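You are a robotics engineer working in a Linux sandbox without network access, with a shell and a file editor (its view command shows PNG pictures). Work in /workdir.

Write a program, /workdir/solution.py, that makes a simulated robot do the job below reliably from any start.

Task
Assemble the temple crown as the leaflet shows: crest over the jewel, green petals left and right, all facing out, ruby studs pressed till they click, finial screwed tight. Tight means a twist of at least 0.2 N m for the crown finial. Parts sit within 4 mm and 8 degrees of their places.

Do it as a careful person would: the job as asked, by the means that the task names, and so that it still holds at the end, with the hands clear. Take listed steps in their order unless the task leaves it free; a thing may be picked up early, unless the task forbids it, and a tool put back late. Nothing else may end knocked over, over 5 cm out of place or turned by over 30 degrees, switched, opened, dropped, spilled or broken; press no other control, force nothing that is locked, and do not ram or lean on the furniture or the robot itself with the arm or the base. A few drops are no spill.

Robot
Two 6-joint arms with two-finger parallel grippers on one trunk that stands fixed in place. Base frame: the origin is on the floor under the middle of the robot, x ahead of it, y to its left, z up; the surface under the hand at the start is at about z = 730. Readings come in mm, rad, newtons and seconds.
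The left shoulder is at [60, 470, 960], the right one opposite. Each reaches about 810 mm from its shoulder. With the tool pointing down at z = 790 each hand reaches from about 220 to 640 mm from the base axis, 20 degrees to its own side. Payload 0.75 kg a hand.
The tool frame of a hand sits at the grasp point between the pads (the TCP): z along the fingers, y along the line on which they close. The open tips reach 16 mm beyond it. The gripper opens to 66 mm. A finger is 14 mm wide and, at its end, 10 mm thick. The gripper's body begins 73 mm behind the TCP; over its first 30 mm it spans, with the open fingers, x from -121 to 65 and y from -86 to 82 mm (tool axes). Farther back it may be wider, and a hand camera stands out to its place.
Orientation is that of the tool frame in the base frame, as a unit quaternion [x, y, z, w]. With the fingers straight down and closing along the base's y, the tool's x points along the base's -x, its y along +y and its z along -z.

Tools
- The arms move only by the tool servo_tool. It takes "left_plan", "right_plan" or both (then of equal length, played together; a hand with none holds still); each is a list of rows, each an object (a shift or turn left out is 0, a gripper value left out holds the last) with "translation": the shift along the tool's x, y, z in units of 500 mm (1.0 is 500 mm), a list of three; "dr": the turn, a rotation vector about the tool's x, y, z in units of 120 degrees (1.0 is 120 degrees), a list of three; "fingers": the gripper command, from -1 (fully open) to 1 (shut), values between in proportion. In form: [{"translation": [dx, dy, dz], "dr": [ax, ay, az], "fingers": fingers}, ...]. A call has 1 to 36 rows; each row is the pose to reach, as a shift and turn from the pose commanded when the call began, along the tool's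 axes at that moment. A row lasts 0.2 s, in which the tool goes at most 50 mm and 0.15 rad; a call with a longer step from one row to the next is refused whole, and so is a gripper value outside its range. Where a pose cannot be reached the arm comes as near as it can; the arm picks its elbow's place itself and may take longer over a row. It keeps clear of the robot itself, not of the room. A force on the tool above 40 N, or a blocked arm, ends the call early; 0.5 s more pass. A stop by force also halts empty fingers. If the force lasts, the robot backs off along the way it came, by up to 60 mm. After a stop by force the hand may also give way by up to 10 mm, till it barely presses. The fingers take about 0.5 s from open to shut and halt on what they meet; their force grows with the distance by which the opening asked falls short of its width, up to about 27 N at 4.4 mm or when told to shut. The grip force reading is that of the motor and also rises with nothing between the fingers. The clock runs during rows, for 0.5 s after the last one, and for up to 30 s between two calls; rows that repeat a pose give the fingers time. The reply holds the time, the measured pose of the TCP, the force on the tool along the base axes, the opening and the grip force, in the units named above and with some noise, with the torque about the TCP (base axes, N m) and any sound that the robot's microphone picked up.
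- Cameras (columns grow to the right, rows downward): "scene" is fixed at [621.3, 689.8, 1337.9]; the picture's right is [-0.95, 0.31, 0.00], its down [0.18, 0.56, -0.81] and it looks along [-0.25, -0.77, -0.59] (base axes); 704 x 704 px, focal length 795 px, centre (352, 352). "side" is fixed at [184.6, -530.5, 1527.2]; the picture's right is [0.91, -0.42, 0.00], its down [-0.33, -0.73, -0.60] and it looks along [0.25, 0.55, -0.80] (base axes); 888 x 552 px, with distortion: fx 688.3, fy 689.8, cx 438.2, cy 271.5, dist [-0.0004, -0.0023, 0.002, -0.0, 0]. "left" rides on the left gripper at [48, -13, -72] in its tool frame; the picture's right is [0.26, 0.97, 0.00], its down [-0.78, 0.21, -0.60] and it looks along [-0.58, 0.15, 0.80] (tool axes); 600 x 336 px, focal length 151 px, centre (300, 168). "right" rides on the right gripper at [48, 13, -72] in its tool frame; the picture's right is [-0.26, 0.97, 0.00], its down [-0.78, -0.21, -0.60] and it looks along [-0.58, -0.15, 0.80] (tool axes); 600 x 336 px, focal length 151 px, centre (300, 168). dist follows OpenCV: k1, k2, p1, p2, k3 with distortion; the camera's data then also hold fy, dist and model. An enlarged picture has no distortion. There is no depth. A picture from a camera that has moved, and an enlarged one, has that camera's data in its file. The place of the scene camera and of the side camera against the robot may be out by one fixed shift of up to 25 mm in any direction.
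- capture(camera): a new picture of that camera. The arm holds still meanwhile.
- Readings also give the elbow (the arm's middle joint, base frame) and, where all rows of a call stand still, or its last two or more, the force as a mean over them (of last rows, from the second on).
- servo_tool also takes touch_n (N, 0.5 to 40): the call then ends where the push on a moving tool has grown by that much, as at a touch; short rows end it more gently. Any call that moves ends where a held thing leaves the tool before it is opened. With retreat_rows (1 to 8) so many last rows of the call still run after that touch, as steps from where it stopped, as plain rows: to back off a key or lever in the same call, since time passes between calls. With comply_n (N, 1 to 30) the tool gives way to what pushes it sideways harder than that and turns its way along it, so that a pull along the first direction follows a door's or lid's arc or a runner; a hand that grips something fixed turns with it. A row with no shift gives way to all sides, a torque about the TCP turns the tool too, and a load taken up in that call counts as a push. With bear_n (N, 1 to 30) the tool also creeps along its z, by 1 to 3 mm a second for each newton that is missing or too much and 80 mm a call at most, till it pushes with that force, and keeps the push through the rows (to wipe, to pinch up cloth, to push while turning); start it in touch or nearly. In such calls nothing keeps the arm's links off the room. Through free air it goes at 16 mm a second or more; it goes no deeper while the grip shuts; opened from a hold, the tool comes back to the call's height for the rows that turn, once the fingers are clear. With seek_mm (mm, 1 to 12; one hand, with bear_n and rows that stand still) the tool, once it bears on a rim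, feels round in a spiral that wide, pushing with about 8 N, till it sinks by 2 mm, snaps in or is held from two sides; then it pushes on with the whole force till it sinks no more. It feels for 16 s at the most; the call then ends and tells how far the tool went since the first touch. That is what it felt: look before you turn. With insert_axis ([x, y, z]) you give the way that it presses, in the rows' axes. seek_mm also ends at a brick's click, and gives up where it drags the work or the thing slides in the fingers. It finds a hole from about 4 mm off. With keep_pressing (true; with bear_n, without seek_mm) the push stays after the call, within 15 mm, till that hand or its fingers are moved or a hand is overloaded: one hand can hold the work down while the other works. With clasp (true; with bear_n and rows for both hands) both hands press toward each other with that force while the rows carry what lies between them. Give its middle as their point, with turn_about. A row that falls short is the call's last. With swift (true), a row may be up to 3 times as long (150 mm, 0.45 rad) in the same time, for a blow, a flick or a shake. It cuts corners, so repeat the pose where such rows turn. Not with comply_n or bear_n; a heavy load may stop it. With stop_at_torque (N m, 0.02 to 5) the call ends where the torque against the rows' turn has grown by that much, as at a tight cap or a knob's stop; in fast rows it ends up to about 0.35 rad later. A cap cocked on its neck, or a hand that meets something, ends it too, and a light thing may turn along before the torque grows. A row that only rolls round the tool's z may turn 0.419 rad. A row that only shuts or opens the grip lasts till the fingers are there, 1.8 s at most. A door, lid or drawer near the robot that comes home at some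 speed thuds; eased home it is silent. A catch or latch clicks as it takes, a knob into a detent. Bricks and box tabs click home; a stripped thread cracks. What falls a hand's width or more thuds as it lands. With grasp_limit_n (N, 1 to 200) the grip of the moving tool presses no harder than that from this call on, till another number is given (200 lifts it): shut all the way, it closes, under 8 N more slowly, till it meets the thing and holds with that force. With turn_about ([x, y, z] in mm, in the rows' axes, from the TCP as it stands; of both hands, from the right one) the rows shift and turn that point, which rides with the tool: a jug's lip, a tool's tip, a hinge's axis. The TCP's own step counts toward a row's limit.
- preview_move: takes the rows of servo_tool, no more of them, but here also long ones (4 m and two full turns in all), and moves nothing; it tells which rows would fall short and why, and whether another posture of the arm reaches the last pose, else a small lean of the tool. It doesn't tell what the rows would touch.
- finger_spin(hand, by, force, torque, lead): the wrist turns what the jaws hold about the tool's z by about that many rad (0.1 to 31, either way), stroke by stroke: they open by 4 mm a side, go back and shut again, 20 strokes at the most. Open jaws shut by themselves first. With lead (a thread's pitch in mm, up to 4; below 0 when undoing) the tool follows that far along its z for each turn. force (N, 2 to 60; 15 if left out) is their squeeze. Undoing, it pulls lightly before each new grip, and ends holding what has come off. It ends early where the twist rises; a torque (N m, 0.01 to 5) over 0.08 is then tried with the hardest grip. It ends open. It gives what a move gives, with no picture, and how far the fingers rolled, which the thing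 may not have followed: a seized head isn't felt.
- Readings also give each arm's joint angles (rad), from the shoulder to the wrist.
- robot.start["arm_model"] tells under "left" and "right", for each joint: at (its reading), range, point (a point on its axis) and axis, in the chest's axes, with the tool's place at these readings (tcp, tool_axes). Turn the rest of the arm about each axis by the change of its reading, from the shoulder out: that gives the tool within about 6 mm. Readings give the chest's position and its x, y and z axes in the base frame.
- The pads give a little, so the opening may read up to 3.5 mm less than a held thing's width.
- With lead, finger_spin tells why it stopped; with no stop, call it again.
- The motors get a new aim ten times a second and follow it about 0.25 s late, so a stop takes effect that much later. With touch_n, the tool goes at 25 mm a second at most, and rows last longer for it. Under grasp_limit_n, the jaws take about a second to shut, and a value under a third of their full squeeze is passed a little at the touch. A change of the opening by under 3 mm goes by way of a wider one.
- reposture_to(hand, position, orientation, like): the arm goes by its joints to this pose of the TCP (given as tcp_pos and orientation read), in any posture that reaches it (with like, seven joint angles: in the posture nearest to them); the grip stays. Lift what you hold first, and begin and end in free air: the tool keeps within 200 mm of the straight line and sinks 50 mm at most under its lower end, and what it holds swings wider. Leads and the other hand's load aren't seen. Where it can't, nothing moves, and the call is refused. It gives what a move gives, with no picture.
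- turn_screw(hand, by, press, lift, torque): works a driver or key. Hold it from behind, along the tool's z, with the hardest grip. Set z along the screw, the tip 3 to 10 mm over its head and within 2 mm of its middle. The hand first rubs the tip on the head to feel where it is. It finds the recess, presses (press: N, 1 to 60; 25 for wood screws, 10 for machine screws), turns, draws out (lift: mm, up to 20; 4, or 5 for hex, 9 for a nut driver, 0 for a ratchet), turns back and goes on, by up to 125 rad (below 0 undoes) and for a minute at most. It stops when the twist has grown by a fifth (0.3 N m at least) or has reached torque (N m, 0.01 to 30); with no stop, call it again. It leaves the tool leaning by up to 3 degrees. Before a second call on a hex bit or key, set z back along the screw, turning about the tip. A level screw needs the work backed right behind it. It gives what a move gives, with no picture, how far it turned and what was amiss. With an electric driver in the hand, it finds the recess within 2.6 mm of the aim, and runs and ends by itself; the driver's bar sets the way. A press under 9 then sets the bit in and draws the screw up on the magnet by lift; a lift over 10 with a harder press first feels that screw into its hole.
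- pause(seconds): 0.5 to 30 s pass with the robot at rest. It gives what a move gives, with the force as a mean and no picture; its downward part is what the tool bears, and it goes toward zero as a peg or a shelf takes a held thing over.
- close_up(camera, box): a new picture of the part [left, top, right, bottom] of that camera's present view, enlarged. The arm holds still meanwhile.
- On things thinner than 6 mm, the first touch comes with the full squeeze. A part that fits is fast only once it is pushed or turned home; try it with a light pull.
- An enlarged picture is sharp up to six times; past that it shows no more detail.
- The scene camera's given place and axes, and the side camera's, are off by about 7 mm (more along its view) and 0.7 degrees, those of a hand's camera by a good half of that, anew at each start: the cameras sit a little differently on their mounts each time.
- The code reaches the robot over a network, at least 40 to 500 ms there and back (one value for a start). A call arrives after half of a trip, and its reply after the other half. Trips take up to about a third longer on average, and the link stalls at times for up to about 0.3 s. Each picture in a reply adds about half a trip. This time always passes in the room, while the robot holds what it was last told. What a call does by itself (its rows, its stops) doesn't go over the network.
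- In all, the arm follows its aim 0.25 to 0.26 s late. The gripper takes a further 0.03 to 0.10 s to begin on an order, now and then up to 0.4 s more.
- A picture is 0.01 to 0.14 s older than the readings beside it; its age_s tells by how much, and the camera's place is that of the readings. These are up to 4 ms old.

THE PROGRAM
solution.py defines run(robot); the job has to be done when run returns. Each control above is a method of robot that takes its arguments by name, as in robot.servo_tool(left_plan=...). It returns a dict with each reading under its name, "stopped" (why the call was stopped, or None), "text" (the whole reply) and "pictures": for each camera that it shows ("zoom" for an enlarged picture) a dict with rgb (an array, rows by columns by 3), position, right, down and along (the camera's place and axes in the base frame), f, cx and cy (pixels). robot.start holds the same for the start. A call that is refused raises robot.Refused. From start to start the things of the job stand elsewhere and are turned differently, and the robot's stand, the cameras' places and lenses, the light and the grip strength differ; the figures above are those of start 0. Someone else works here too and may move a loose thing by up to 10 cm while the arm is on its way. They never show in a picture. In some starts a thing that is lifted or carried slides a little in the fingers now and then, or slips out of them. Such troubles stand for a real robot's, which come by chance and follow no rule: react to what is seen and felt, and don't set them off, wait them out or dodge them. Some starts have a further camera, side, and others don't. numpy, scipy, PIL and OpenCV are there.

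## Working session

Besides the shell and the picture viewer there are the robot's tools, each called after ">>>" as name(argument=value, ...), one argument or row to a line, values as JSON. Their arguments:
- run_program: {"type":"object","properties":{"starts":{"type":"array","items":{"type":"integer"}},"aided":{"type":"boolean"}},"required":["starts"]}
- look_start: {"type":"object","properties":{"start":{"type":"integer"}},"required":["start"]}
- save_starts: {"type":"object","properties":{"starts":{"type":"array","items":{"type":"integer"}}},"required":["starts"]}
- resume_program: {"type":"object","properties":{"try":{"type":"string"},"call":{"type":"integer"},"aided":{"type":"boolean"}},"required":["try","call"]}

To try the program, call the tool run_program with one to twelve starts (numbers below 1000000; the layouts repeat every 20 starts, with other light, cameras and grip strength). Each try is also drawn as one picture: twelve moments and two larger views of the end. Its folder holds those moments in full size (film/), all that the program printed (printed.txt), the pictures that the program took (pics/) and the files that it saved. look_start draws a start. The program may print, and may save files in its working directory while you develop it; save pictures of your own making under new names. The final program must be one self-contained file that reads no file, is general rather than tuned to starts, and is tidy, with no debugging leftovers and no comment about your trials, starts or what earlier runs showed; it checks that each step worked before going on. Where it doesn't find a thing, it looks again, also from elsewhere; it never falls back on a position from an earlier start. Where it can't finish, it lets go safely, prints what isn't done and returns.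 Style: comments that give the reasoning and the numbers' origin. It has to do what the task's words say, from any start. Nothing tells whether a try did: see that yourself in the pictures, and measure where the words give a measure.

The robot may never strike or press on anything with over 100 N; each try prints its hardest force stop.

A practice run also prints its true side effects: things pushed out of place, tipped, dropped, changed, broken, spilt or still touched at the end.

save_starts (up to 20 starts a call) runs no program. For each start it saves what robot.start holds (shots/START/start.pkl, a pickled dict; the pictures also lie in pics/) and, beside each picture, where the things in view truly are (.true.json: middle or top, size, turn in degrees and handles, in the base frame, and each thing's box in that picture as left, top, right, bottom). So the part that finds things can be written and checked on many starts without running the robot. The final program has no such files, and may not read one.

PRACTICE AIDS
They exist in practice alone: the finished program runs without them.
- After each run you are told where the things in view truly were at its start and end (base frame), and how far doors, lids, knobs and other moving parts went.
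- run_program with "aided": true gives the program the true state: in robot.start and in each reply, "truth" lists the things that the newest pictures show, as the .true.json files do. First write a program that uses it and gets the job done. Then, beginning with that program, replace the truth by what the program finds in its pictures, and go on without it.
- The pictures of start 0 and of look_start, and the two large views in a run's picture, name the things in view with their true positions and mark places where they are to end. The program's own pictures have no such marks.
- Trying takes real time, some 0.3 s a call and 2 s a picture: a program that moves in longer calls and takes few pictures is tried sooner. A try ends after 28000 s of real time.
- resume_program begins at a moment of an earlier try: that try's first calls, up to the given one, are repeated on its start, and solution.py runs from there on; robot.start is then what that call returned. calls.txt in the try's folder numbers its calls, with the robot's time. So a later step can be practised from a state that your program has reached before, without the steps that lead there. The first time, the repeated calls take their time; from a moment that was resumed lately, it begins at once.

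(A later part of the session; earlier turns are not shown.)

```bash
cd /workdir; ls src dev; wc -l src/*; cat build.sh; cat ed.py; cat dev/lib.py dev/hooks.py dev/full.py
```

```text
dev:
full.py
hooks.py
lib.py
mk.sh
mock.py
off.py
patch.py
patch2.py
sh.sh
x1.py
x10.py
x2.py
x3.py
x4.py
x5.py
x6.py
x7.py
x8.py
x9.py

src:
a_geom.py
b_vision.py
c_shape.py
d_tray.py
e_hand.py
f_arm.py
g_parts.py
h_plan.py
i_room.py
j_finder.py
k_survey.py
l_handling.py
m_carry.py
n_screw.py
o_job.py
   121 src/a_geom.py
   246 src/b_vision.py
   107 src/c_shape.py
   111 src/d_tray.py
    24 src/e_hand.py
   320 src/f_arm.py
   150 src/g_parts.py
   153 src/h_plan.py
   196 src/i_room.py
   130 src/j_finder.py
   161 src/k_survey.py
   198 src/l_handling.py
   127 src/m_carry.py
   126 src/n_screw.py
   112 src/o_job.py
  2282 total
#!/bin/bash
# build.sh [tail file]: concatenates the sources (and a development tail) into solution.py
cd /workdir
python3 - "$@" <<'P'
import sys,glob
parts=[open(f).read().strip('\n') for f in sorted(glob.glob('src/[a-z]_*.py'))+sys.argv[1:]]
open('solution.py','w').write('\n\n\n'.join(parts)+'\n')
P
python3 -m py_compile solution.py
def sub(f,a,b,n=1):
    f='/workdir/'+f; s=open(f).read(); assert a in s,(f,a); open(f,'w').write(s.replace(a,b) if n==0 else s.replace(a,b,n))
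def between(f,a,b,new):
    """replaces from the start of a up to (not including) b; b=None: to the end"""
    f='/workdir/'+f; s=open(f).read(); i=s.index(a); j=len(s) if b is None else s.index(b,i+1); open(f,'w').write(s[:i]+new+s[j:])
import time, pickle, os, sys, types
np.set_printoptions(precision=1, suppress=True, linewidth=200)
LOG=open('log.txt','w')
class Proxy:
    def __init__(s,robot,n=0): s._r=robot; s.n=n; s.start=robot.start; s.Refused=robot.Refused; s.last=robot.start; s.clock=0
    def __getattr__(s,k):
        f=getattr(s._r,k)
        def g(**a):
            r=f(**a); s.n+=1; s.last=r
            if 'clock' in r: s.clock=r['clock']
            if r.get('truth'):
                with open('truth.pkl','ab') as h: pickle.dump((s.n,s.clock,[(t['name'],t['centre'],t['yaw'],t['tilt']) for t in r['truth']]),h)
            if s.clock>CAP or time.time()-T0>REAL_CAP: raise KeyError('cap')
            extra=[l for l in r['text'].split('\n') if l and not l.startswith(('clock','left_','right_','chest')) and 'joints allow' not in l and 'stops so far' not in l] if k not in('close_up','capture') else []
            if r.get('stopped') or extra: P('   !!',k,r.get('stopped'),extra)
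            return r
        return g
ROBOT=None; CAP=2600; T0=time.time(); REAL_CAP=100*60
def P(*a): print(f'[{ROBOT.n} {ROBOT.clock:.0f}]' if ROBOT else '',*a,file=LOG,flush=True)
class _P(pickle.Pickler):
    def persistent_id(s,o):
        if isinstance(o,Proxy): return ('robot',)
        if isinstance(o,Kind):
            for k,v in globals().items():
                if v is o and k.isupper(): return ('global',k)
        if isinstance(o,(type,types.FunctionType)) and globals().get(o.__name__) is o: return ('global',o.__name__)
class _U(pickle.Unpickler):
    def persistent_load(s,i): return ROBOT if i[0]=='robot' else globals()[i[1]]
def dump(o,f):
    with open(f,'wb') as h: _P(h).dump(o)
def load(f):
    with open(f,'rb') as h: return _U(h).load()
def checkpoint(o,name=''):
    dump(o,f'ck_{ROBOT.n}.pkl'); P('checkpoint',ROBOT.n,name)
def guarded(f):
    def run(robot):
        import traceback
        try: f(robot)
        except Exception: P('CRASH',traceback.format_exc())
    return run
def begin(robot):
    global ROBOT
    ROBOT=Proxy(robot); return ROBOT
def resumed(run,n):
    ROBOT.n=n; return load(f'/workdir/runs/{run}/ck_{n}.pkl')
def save(v,name): cv2.imwrite(name+'.png',v.rgb[...,::-1]); dump(v,name+'.pkl')
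def truth(name,near=None):
    r=[t for t in ROBOT.last.get('truth',[]) if name in t['name']]
    return [(t['name'],t['centre'],t['yaw'],t['tilt']) for t in r]
def quick_calibrate(A,O,n_views=4):
    sg=-1 if A.side=='right' else 1
    rng=np.random.default_rng(0)
    O.swing([np.array([sg*0.3,-0.3,1.8,0,1.5,0])])
    for n in range(n_views):
        while True:
            tg=np.array([60,-130,20.]) if (sg<0 and n%2) else np.array([30,0,30.])
            d=tg-A.root[:3,3];az=np.arctan2(d[1],d[0])
            R=rz(az+rng.uniform(-50,50)*DEG)@ry(-rng.uniform(0,40)*DEG)@rz(rng.uniform(-130,130)*DEG*min(n,1))@np.diag([-1.,1,-1])
            cam=pose(R=R)@A.lens
            T=pose(tg-cam[:3,2]*rng.uniform(250,330)-cam[:3,3],R)
            q=A.joints_for(T)
            if slack(q)>0.1 and A.tool_at(np.linspace(A.q,q,20))[:,2,3].min()>min(215,A.tool[2,3]-3):break
        A.swing([q])
        v=A.picture()
        k=np.arange(-12,12.1,2)*DEG if n<1 else np.arange(-6,6.1,2)*DEG if n<3 else np.zeros(1)
        cams=np.array([turned(v.T,np.array(w),A.tool[:3,3]) for w in itertools.product(k,k,k)])
        v2,f=search_tray(v,cams,True)
        z=A.picture(tg,2.5); z=z.at(v2.T@inv(v.T)@z.T)
        f=fit_outline([v2,z],lambda e:tray_outline(e,True),np.eye(4),[4,3,2,2],belief(30,10))
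        A.learn(z.at(inv(f.T)@z.T),f.information)
def relook(A,at=None,zoom=1.5,bare=True):
    v=A.picture(at,zoom); v2,f=fit_tray(v,[5,3,2,2],bare,belief(5,2)); g=gap(A.tool,v2.T@inv(A.lens)); A.learn(v2,f.information); P('relook',f.hits,round(f.share,2),g[:3],g[3:]/DEG); return v2
def state(A,t,T=None):
    P(t,'tcp',A.tool[:3,3],'miss',A.miss(T) if T is not None else '','w',A.width,'grip',A.read('finger_force'),'F',A.read('wrist_force'),'M',A.read('moment'))
def setup(robot):
    fixed,fit=find_tray(View(robot.start['pictures']['scene']))
    tray=fixed.told@inv(fixed.T)
    tray=pose([tray[0,3],tray[1,3],745])
    arms={s:Arm(robot,s,tray) for s in ('left','right')}
    quick_calibrate(arms['left'],arms['right'],5); quick_calibrate(arms['right'],arms['left'],5)
    return fixed,arms['left'],arms['right']
def fixed_zoom(fixed,at,zoom=6,cam='scene'):
    half=fixed.size/zoom/2; m=np.clip(fixed.project(at),half,fixed.size-half)
    return View(ROBOT.close_up(camera=cam,box=np.r_[m-half,m+half].tolist())['pictures']['zoom'],fixed.T)
def leaf_grasp(side,lean,h):
    R=leaning(side*np.pi/2,lean*DEG)
    return pose(h*Z-R[:,2]*13,R)
def wrap_log(cls,name,after):
    f=getattr(cls,name)
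    def g(s,*a,**k):
        ctx=after(s,a,None,True); r=f(s,*a,**k); after(s,a,r,ctx); return r
    setattr(cls,name,g)
def _seek(s,a,r,ctx):
    if ctx is True: return a[0][0].T.copy()
    g=gap(ctx,r.T); P('  fit',a[0][0].kind.name,len(a[1]),'v',r.hits,round(r.share,2),g[:3],g[3:]/DEG)
wrap_log(Finder,'seek',_seek)
def _settle(s,a,r,ctx):
    pt=a[3] if len(a)>3 else TIP
    if ctx is True: return (ROBOT.n,s.miss(a[0],pt))
    if a[2]<2: P('  descend',ctx[1],'->',s.miss(a[0],pt),'in',ROBOT.n-ctx[0],'turn',gap(a[0],s.tool)[3:]/DEG)
wrap_log(Arm,'descend',_settle)
def _sink(s,a,r,ctx):
    if ctx is True: return ROBOT.n
    P('  sink to',a[3],r,a[0].miss(a[1],a[2]),'in',ROBOT.n-ctx,'F',a[0].read('wrist_force'))
wrap_log(Handler,'sink',_sink)
def _grip(s,a,r,ctx):
    if ctx is True: return s.tool
    P('  grip',a[0],'w',s.width,'f',s.read('finger_force'),'moved',gap(ctx,s.tool)[:3])
wrap_log(Arm,'grip',_grip)
def note(s,views,thing):
    dump(([slim(v) for v in views],[(t.kind.name,t.T) for t in [thing]+s.crown()]),f'p{ROBOT.n:04d}_{thing.kind.name.replace(" ","")}.pkl')
Finder.note=note
def noted_verdict(s,t,f,views):
    P('  verdict',t.kind.name,f.hits,round(f.share,2))
    if views: s.note(views,t)
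Finder.noted_verdict=noted_verdict
def mark_twist(s,w,A,tip): P('  ',w,'q6 %.3f'%A.q[5],'tip',apply(A.tool,tip)-s.base.T[:3,3]-164*Z,'w',A.width,'F',A.read('wrist_force'),'M',A.read('moment'))
Finder.mark_twist=mark_twist
def step_done(s,kind):
    t=list(s.mounted.values())[-1]; o=getattr(s,'o',None)
    tr=[(x['centre'],x['yaw'],x['tilt']) for x in ROBOT.last.get('truth',[]) if kind.name in x['name'] and norm(x['centre']-o-t.middle)<20] if o is not None else ''
    P('DONE',kind.name,'truth',tr,'model',t.middle+(0 if o is None else o),'base',s.base.T[:2,3],round(rotvec(s.base.T[:3,:3])[2]/DEG,1),'cpu',round(time.process_time())); checkpoint(s)
Finder.step_done=step_done
_print=print
def print(*a,**k):
    if 'file' not in k: P('PRINT',*a)
    _print(*a,**k)
def mark(s,what,arm,seat,tip,x): P('  ',what,x,arm.miss(seat,tip),'F',arm.read('wrist_force'),'w',arm.width)
Finder.mark=mark
def chosen(s,b):
    t,A,g=b[1],b[2],b[3]; G=t.kind.grips[g]; e=b[5]
    P('==',t.kind.name,t.T[:3,3],'->',e.T[:3,3] if isinstance(e,Place) else ('offer',e,A.tool_at(e)[:3,3]),A.side[0].upper(),round(b[0],1),'lean',round(np.arctan2(-G[2,0],-G[2,2])/DEG))
Finder.chosen=chosen
TRACE=[]
_send=Arm.send
def send(s,aims,**o):
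    q0=s.q.copy(); a0=s.aim.copy(); r=_send(s,aims,**o)
    TRACE.append(dict(n=ROBOT.n,t=ROBOT.clock,side=s.side,a0=a0,q0=q0,aims=np.array(aims),q=s.q.copy(),goal=s.goal.copy(),F=np.array(s.read('wrist_force')),M=np.array(s.read('moment')),w=s.width,ok=r,by=[sys._getframe(k).f_code.co_name for k in (1,2,3)]))
    with open('trace.pkl','ab') as h: pickle.dump(TRACE.pop(),h)
    return r
Arm.send=send
def slim(v):
    v=copy.copy(v); v.solids=[(o.kind.name if isinstance(o,Thing) else getattr(o,'side',o),SHAPEID.get(id(sh)),T) for o,sh,T in v.solids]; return v
SHAPES=[FINGERS[1],FINGERS[-1],HAND_BODY,LINK]+RACK_SHAPES+[k.shape for k in (BASE,RED_PETAL,GREEN_PETAL,CREST,HALO,WIDE_TIER,ROUND_TIER,RING,SMALL_TIER,STUD,FINIAL)]+[SLAB]
SHAPEID={id(s):i for i,s in enumerate(SHAPES)}
def note_found(s,views,spot,found):
    dump(([slim(v) for v in views],spot,[(t.kind.name,t.T) for t in s.things if not t.lost],[(t.kind.name,f.T,f.hits,f.share) for f,t in found]),f'id{ROBOT.n:04d}.pkl')
    P('identify',spot,len(views),' '.join(f'{t.kind.name.split()[0]}{"^" if f.T[2,2]>0.5 else "v"}:{f.hits}/{f.share:.2f}' for f,t in sorted(found,key=lambda p:-p[0].share)[:4]))
Finder.note_found=note_found
def note_overview(s,v,depth):
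    if not hasattr(v,'noted'): v.noted=1; dump(slim(v),f'ov{ROBOT.n:04d}.pkl')
Finder.note_overview=note_overview
_run=run; _init=Job.__init__
def init(s,robot):
    _init(s,robot); tr={t['name']:t for t in robot.start.get('truth',[])}
    if 'gold crest' in tr: s.o=np.array(tr['gold crest']['centre'])-[100,-160,46]
Job.__init__=init
@guarded
def run(robot): _run(begin(robot))
```

```bash
cd /workdir; cat src/a_geom.py src/b_vision.py src/c_shape.py
```

```text
"""Assembles the temple crown in the order of its leaflet.

All work is done in the tray frame: its origin is on the mat under the spindle, x points from the
jewel to the halo slot, z up; lengths are in mm.  The readings of the arms are off by degrees, so
each arm first calibrates itself by looking at the tray, whose measures are known.
"""
import copy
import itertools
import re

import cv2
import numpy as np
from scipy.optimize import least_squares
from scipy.sparse.csgraph import dijkstra
from scipy.spatial import ConvexHull
from scipy.spatial.transform import Rotation

X, Y, Z = np.eye(3)
DEG = np.pi / 180


class Trouble(Exception):
    """A step didn't come out as it should."""


# ---------------------------------------------------------------------------------------------
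# Poses: 4 x 4 matrices
# ---------------------------------------------------------------------------------------------

def unit(v):
    return v / np.maximum(np.linalg.norm(v, axis=-1, keepdims=True), 1e-9)


def norm(v):
    return float(np.linalg.norm(v))


def rot(v):
    return cv2.Rodrigues(np.asarray(v, float))[0]


def rotvec(R):
    return Rotation.from_matrix(R).as_rotvec()


def plane_turn(a, i, j):
    """Rotations by the angles a (one or many) that carry axis i toward axis j."""
    R = np.zeros(np.shape(a) + (3, 3)) + np.eye(3)
    R[..., i, i] = R[..., j, j] = np.cos(a)
    R[..., j, i], R[..., i, j] = np.sin(a), -np.sin(a)
    return R


def rx(a):
    return plane_turn(a, 1, 2)


def ry(a):
    return plane_turn(a, 2, 0)


def rz(a):
    return plane_turn(a, 0, 1)


def pose(p=(0, 0, 0), R=np.eye(3)):
    T = np.zeros(np.broadcast_shapes(np.shape(p)[:-1], R.shape[:-2]) + (4, 4))
    T[..., :3, :3], T[..., :3, 3], T[..., 3, 3] = R, p, 1
    return T


def small(x):
    """The pose for a shift x[:3] and a rotation vector x[3:6]."""
    return pose(x[:3], rot(x[3:6]))


def inv(T):
    R = np.swapaxes(T[..., :3, :3], -1, -2)
    return pose(-(R @ T[..., :3, 3:])[..., 0], R)


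def apply(T, P):
    return np.asarray(P, float) @ T[:3, :3].T + T[:3, 3]


def shifted(T, d):
    return pose(T[..., :3, 3] + d, T[..., :3, :3])


def turned(T, w, about):
    """T after a turn by the rotation vector w about a point."""
    R = rot(w)
    return pose(about + R @ (T[:3, 3] - about), R @ T[:3, :3])


def gap(A, B):
    """Shift and rotation vector that lead from A to B, along the outer axes."""
    turn = B[..., :3, :3] @ np.swapaxes(A[..., :3, :3], -1, -2)
    return np.concatenate([B[..., :3, 3] - A[..., :3, 3], rotvec(turn)], -1)


def between(A, B, t):
    d = gap(A, B) * t
    return pose(A[:3, 3] + d[:3], rot(d[3:]) @ A[:3, :3])


def heading(a):
    return np.stack([np.cos(a), np.sin(a), np.zeros_like(a)], -1)


def leaning(yaw, lean):
    """Tool axes with the closing line level and the camera toward `yaw`.

    A positive lean moves the wrist toward the camera's side, which brings the camera down."""
    return rz(yaw) @ ry(lean) @ np.diag([1.0, -1, -1])


def wrap(a, period=2 * np.pi):
    return (a + period / 2) % period - period / 2


# ---------------------------------------------------------------------------------------------
# Pictures and the fitting of outlines to them
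# ---------------------------------------------------------------------------------------------

class View:
    """A picture with the pose T of its camera (x right, y down, z along the view)."""

    def __init__(self, picture, T=None):
        self.rgb = np.asarray(picture["rgb"])
        self.solids = []  # (owner, shape, pose) of all that may stand in the way of sight
        u, _, vt = np.linalg.svd(np.array([picture[k] for k in ("right", "down", "along")]).T)
        self.told = pose(picture["position"], u @ vt)
        self.T = self.told if T is None else T
        self.f = picture["f"]
        self.c = np.array([picture["cx"], picture["cy"]]) - 0.5  # pixel centres are whole numbers
        self.size = np.array(self.rgb.shape[1::-1])

    @property
    def eye(self):
        return self.T[:3, 3]

    def at(self, T):
        other = copy.copy(self)
        other.T = T
        return other

    def local(self, P):
        return (np.asarray(P, float) - self.eye) @ self.T[:3, :3]

    def project(self, P):
        d = self.local(P)
        return d[..., :2] / np.maximum(d[..., 2:], 1e-3) * self.f + self.c

    def ray(self, u):
        u = (np.asarray(u, float) - self.c) / self.f
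        return np.concatenate([u, np.ones_like(u[..., :1])], -1) @ self.T[:3, :3].T

    def on_level(self, u, z):
        d = self.ray(u)
        return self.eye + d * (z - self.eye[2]) / np.minimum(d[..., 2:], -1e-6)

    def sees(self, P, margin=3):
        u = self.project(P)
        return (self.local(P)[..., 2] > 10) & np.all((u > margin) & (u < self.size - 1 - margin), -1)

    def shows(self, P, but=(), margin=3):
        """Which points are in the picture and not behind anything, the owners `but` left aside."""
        shown = self.sees(P, margin)
        for owner, shape, T in self.solids:
            if owner not in but and shown.any():
                shown[shown] = ~shape.hides(T, self.eye, P[shown])
        return shown

    def tints(self, P):
        """The log colours at a grid of points."""
        return np.stack(log_colours(sample(self.rgb, self.project(P))), -1)


def sample(image, u):
    u = u.astype(np.float32)
    return cv2.remap(image, u[..., 0], u[..., 1], cv2.INTER_LINEAR, borderMode=cv2.BORDER_REPLICATE)


def log_colours(rgb):
    """log(red / green) and log(blue / green), which shade leaves alone; +8 calms the dark noise."""
    r, g, b = np.moveaxis(np.log(np.asarray(rgb, np.float32) + 8), -1, 0)
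    return r - g, b - g


def ramp(v, low, high):
    return np.clip((v - low) / (high - low), 0, 1)


def purple(rgb):
    """1 on the mat (log colours about 0.4 and 0.7), 0 on wood, gold and white."""
    r, b = log_colours(rgb)
    return ramp(np.minimum(b, 2 * r + 0.1), 0.15, 0.4)


# An outline is an array with a row for each point: place (3), direction of the edge (3), outward
# direction (3), and the kind of edge.
ON_MAT, ANY = 0, 1


def rows(P, along, out, kind):
    P = np.asarray(P, float)
    return np.c_[P, np.broadcast_to(along, P.shape), np.broadcast_to(out, P.shape), np.full(len(P), kind)]


def line(a, b, n, out, kind):
    a, b = np.asarray(a, float), np.asarray(b, float)
    return rows(a + (b - a) * (np.arange(n)[:, None] + 0.5) / n, unit(b - a), out, kind)


def circle(centre, radius, n, kind):
    a = np.arange(n) * 2 * np.pi / n
    out = np.c_[np.cos(a), np.sin(a), 0 * a]
    return rows(centre + radius * out, np.cross(Z, out), out, kind)


def placed(T, E):
    R = T[:3, :3].T
    return np.c_[apply(T, E[:, :3]), E[:, 3:6] @ R, E[:, 6:9] @ R, E[:, 9]]


def edge_normals(view, E):
    u = view.project(E[:, :3])
    t = unit(view.project(E[:, :3] + 0.05 * E[:, 3:6]) - u)
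    n = np.c_[t[:, 1], -t[:, 0]]
    outward = ((view.project(E[:, :3] + 0.05 * E[:, 6:9]) - u) * n).sum(1)
    return u, n * np.where(outward < 0, -1, 1)[:, None]


def find_edges(view, E, reach):
    """Searches across each outline point for its edge: pixel, normal, and whether one was found."""
    u, n = edge_normals(view, E)
    s = np.arange(-reach - 3, reach + 3.01, 0.5)
    image = view.rgb.astype(np.float32)
    across = u[:, None] + s[:, None] * n[:, None]
    along = np.c_[-n[:, 1], n[:, 0]][:, None]
    profile = sum(sample(image, across + k * along) for k in (-1, 0, 1)) / 3
    fall = np.zeros_like(profile)
    fall[:, 1:-1] = profile[:, :-2] - profile[:, 2:]
    mat = purple(profile)
    meets_mat = np.zeros_like(mat)
    meets_mat[:, 4:-4] = mat[:, 8:] * (1 - mat[:, :-8]) * (profile[:, :-8, 0] > profile[:, 8:, 0])
    on_mat = E[:, 9:] == ON_MAT
    strength = np.where(on_mat, fall[..., 1], np.sqrt((fall ** 2).mean(-1)))
    peak = np.zeros_like(strength)
    middle = strength[:, 6:-6]
    peak[:, 6:-6] = np.maximum(middle, 0) * (middle >= strength[:, 5:-7]) * (middle > strength[:, 7:-5])
    peak *= ~on_mat | (meets_mat > 0.4)
    i = (np.sqrt(peak) * np.exp(-0.5 * (s / reach) ** 2)).argmax(1).clip(1, len(s) - 2)
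    k = np.arange(len(u))
    a, b, c = (strength[k, i + j] for j in (-1, 0, 1))
    offset = s[i] + 0.5 * np.clip(0.5 * (a - c) / np.minimum(a - 2 * b + c, -1e-6), -0.5, 0.5)
    return u + n * offset[:, None], n, peak[k, i] > 6  # the grain gives steps of up to 6 levels


class Fit:
    """Pose T of a thing, its information (outer axes), and how many outline points agree."""

    def __init__(self, T, information, hits, sought):
        self.T, self.information, self.hits, self.sought = T, information, hits, sought
        self.share = hits / max(sought, 1)


def fit_outline(views, outline, T, reaches, prior, owners=()):
    """Moves the pose T until outline(eye in the thing's frame) lies on the pictures' edges.

    reaches: how far each round searches, in pixels.  prior: information that holds T where it is.
    owners: the things that the outline belongs to."""
    start, information, hits, sought = T, prior, 0, 0
    for reach in reaches:
        found, sought = [], 0
        for view in views:
            model = outline(apply(inv(T), view.eye))
            E = placed(T, model)
            seen = view.shows(E[:, :3], owners)
            if seen.any():
                u, n, ok = find_edges(view, E[seen], reach)
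                found.append((view, model[seen][ok, :3], u[ok], n[ok]))
                sought += seen.sum()
        if sum(len(f[1]) for f in found) < 6:
            return Fit(T, prior, 0, sought)
        for scale in (reach / 2, reach / 3, reach / 4, reach / 4):
            J, r = [], []
            for view, points, u, n in found:
                P = apply(T, points)
                d = view.local(P)
                slope = np.c_[n, -(n * d[:, :2]).sum(1) / d[:, 2]] * view.f / d[:, 2:] @ view.T[:3, :3].T
                J.append(np.c_[slope, np.cross(P - T[:3, 3], slope)])
                r.append(((u - view.project(P)) * n).sum(1))
            J, r = np.vstack(J), np.concatenate(r)
            weight = 1 / (1 + (r / max(scale, 0.4)) ** 2) / max(scale, 1) ** 2
            information = J.T @ (J * weight[:, None]) + prior
            step = np.linalg.solve(information, J.T @ (r * weight) - prior @ gap(start, T))
            T = pose(T[:3, 3] + step[:3], rot(step[3:]) @ T[:3, :3])
        hits = int((np.abs(r) < max(1.0, reach / 3)).sum())
    return Fit(T, information, hits, sought)


class Edges:
    """The edges in some views of the region about a point, for trying many poses that lie `step` mm apart."""

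    def __init__(self, views, at, step, owners=()):
        self.views, self.step, self.owners, self.fields = views, step, owners, []
        for view in views:
            distance = norm(at - view.eye)
            scale = min(1.0, 2 * distance / (step * view.f))  # a step comes to two pixels
            image = cv2.resize(view.rgb, None, fx=scale, fy=scale, interpolation=cv2.INTER_AREA).astype(np.float32)
            gx, gy = (cv2.Sobel(image, -1, i, 1 - i) / 8 for i in (1, 0))
            # Doubling an edge's angle makes it the same whichever side is the lighter one.
            field = np.dstack([(gx * gx - gy * gy).mean(-1), 2 * (gx * gy).mean(-1)])
            field /= (gx * gx + gy * gy).mean(-1, keepdims=True) + 9
            pixels = (np.dstack(np.mgrid[:len(image), :image.shape[1]][::-1]) + 0.5) / scale - 0.5
            shown = view.shows(view.eye + distance * unit(view.ray(pixels)).reshape(-1, 3), owners, 1 / scale)
            field = np.dstack([cv2.GaussianBlur(field, (0, 0), 0.8), np.ones(image.shape[:2])])
            self.fields.append((scale, (field * shown.reshape(*image.shape[:2], 1)).astype(np.float32)))

    def scores(self, outline, poses):
        """How well the outline runs along edges at each pose: 0 by chance, about 0.5 where it is."""
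        total = np.zeros((len(poses), 2))
        for view, (scale, field) in zip(self.views, self.fields):
            eyes = inv(poses)[:, :3] @ np.r_[view.eye, 1]
            # Poses that are seen from nearly the same side share one outline.
            groups = np.unique((unit(eyes) / 0.15).round(), axis=0, return_inverse=True)[1].ravel()
            for these in (np.flatnonzero(groups == group) for group in range(groups.max() + 1)):
                E = outline(eyes[these].mean(0))
                E = E[::len(E) // 90 + 1]
                R, p = np.swapaxes(poses[these, :3, :3], 1, 2), poses[these, None, :3, 3]
                u = view.project(E[:, :3] @ R + p)
                x, y = np.moveaxis(unit(view.project((E[:, :3] + 0.05 * E[:, 3:6]) @ R + p) - u), -1, 0)
                c, s, shown = np.moveaxis(sample(field, (u + 0.5) * scale - 0.5), -1, 0)
                total[these] += np.c_[((y * y - x * x) * c - 2 * x * y * s).sum(1), shown.sum(1)]
        return total[:, 0] / (total[:, 1] + 20)  # a few points that agree prove little

    def locate(self, outline, poses, prior, tries=2, handicap=0.0):
        """The best fit from the most promising of these poses; prior(T) gives the information for each."""
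        scores, fits = self.scores(outline, poses) - handicap, []
        for _ in range(tries):
            T = poses[scores.argmax()]
            fit = fit_outline(self.views, outline, T, (10, 7, 5, 3, 2), prior(T), self.owners)
            fits.append(verdict(self.views, outline, fit.T, self.owners))
            scores[np.linalg.norm(gap(T, poses) * [1, 1, 1, 20, 20, 20], axis=1) < 1.5 * self.step] = -np.inf
        return max(fits, key=lambda fit: fit.hits / (fit.sought + 20))


def verdict(views, outline, T, owners=()):
    """How well the views bear out the pose T.  The cameras disagree by a mm or two, which is several
    pixels, so each view may shift the outline that far."""
    fits = [fit_outline([view], outline, T, (9, 5, 3, 2), belief(1.5, 1), owners) for view in views]
    return Fit(T, None, sum(fit.hits for fit in fits), sum(fit.sought for fit in fits))


def belief(mm, degrees):
    """Information for a pose that is known to so many mm and degrees (one value or three each)."""
    return np.diag(1 / np.r_[np.ones(3) * mm, np.ones(3) * np.asarray(degrees) * DEG] ** 2)


def belief_for(T, information, frame):
    """Information for the pose T, from one that is given in the axes and about the origin of a frame."""
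    back = frame[:3, :3].T
    lever = np.cross(np.eye(3), frame[:3, 3] - T[:3, 3]).T
    M = np.block([[back, back @ lever], [np.zeros((3, 3)), back]])
    return M.T @ information @ M
# ---------------------------------------------------------------------------------------------
# Shapes: unions of convex pieces, which give outlines, hide things and stand in the way
# ---------------------------------------------------------------------------------------------

def box(x, y, z):
    return np.array(list(itertools.product(x, y, z)), float)


def plate(profile, thickness=4.0):
    """Corners of a flat piece across x, from (half width, z) pairs."""
    return np.vstack([box((-thickness / 2, thickness / 2), (-w, w), [z]) for w, z in profile])


def lathe(profile, sides=40):
    """Corners of a piece that is round about z, from (radius, z) pairs."""
    return np.vstack([r * heading(np.arange(sides) * 2 * np.pi / sides) + z * Z for r, z in profile])


def depth_outside(planes, P):
    """How far points are outside a convex piece (a little less off its edges); below 0 inside."""
    return (P @ planes[:, :3].T + planes[:, 3]).max(-1)


def passage(planes, start, way):
    """Where the lines start + t * way enter and leave a convex piece; they miss it unless in this order."""
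    speed = way @ planes[:, :3].T
    speed = np.where(np.abs(speed) < 1e-9, 1e-9, speed)
    t = -(start @ planes[:, :3].T + planes[:, 3]) / speed
    return np.where(speed < 0, t, -np.inf).max(-1), np.where(speed > 0, t, np.inf).min(-1)


def crosses(planes, eye, P):
    """Which sight lines from the eye to the points go through a convex piece."""
    enters, leaves = passage(planes, eye, P - eye)
    return np.maximum(enters, 0) < np.minimum(leaves, 1)


def scatter(triangles, spacing):
    """Points all over these triangles."""
    points = []
    for corners in triangles:
        n = int(np.ptp(corners, axis=0).max() / spacing) + 1
        points.append(np.array([(i, j, n - i - j) for i in range(n + 1) for j in range(n + 1 - i)]) @ corners / n)
    return np.vstack(points)


class Shape:
    """pieces: corner points of each convex piece.  marks: outline rows of holes and slots in faces
    that look along +z, or along -z where they lie at the very bottom.  spacing: of the outline's
    points.  blur: how far beyond its model the real thing may hide something."""

    def __init__(self, pieces, marks=np.zeros((0, 10)), spacing=2.0, blur=0.5):
        self.pieces, self.planes, self.marks, self.blur = pieces, [], marks, blur
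        edges, faces, owners, surface = [], [], [], []
        for index, corners in enumerate(pieces):
            hull = ConvexHull(corners)
            self.planes.append(np.unique(hull.equations.round(4), axis=0))
            for i, k in itertools.product(range(len(hull.simplices)), range(3)):
                j = hull.neighbors[i, k]
                a, b = corners[np.delete(hull.simplices[i], k)]
                n1, n2 = hull.equations[[i, j], :3]
                if i < j and n1 @ n2 < 0.9999:
                    count = int(norm(b - a) / spacing) + 1
                    edges.append(line(a, b, count, unit(n1 + n2), ANY))
                    faces += [(n1, n2)] * count
                    owners += [index] * count
            surface.append(scatter(corners[hull.simplices], 2 * spacing))
        edges, faces, owners = np.vstack(edges), np.array(faces), np.array(owners)
        # An edge that runs along or into another piece isn't one of the whole.
        free = np.all([(owners == i) | (depth_outside(planes, edges[:, :3]) > 0.2)
                       for i, planes in enumerate(self.planes)], 0)
        self.edges, self.faces, self.owners = edges[free], faces[free], owners[free]
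        self.sharp = (self.faces[:, 0] * self.faces[:, 1]).sum(1) < np.cos(35 * DEG)
        points = np.vstack(pieces + surface)
        self.points = points[np.unique((points / (2 * spacing)).round(), axis=0, return_index=True)[1]]
        self.low, self.high = points.min(0), points.max(0)
        self.middle = (self.low + self.high) / 2
        self.radius = np.linalg.norm(points - self.middle, axis=1).max()

    def outline(self, eye):
        """The contour, the sharp edges and the marks that show from there."""
        facing = np.einsum("nij,nj->ni", self.faces, eye - self.edges[:, :3]) > 0
        shown = (facing[:, 0] != facing[:, 1]) | (facing[:, 0] & self.sharp)
        up = np.where(self.marks[:, 2] > self.low[2], 1, -1)
        marks = self.marks[up * unit(eye - self.marks[:, :3])[:, 2] > 0.15]
        E, owners = np.vstack([self.edges[shown], marks]), np.r_[self.owners[shown], [-1] * len(marks)]
        for i, planes in enumerate(self.planes if len(self.planes) > 1 else ()):
            seen = (owners == i) | ~crosses(planes + [0, 0, 0, 0.1], eye, E[:, :3])
            E, owners = E[seen], owners[seen]
        return E

    def hides(self, T, eye, P):
        """Which points the shape at the pose T hides from the eye."""
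        back = inv(T)
        eye, P = apply(back, eye), apply(back, P)
        way, middle = unit(P - eye), self.middle - eye
        near = np.flatnonzero(middle @ middle - (way @ middle) ** 2 < (self.radius + self.blur) ** 2)
        hidden = np.zeros(len(P), bool)
        for planes in self.planes if len(near) else ():
            # Stopping 3 mm short leaves the points in sight that merely lie on the shape.
            hidden[near] |= crosses(planes - [0, 0, 0, self.blur], eye, P[near] - 3 * way[near])
        return hidden

    def distance(self, P):
        """How far the nearest of these points (in the shape's frame) is from it; 40 mm at most."""
        P = P[np.linalg.norm(P - self.middle, axis=1) < self.radius + 40]
        return min(depth_outside(planes, P).min(initial=40.0) for planes in self.planes)
```

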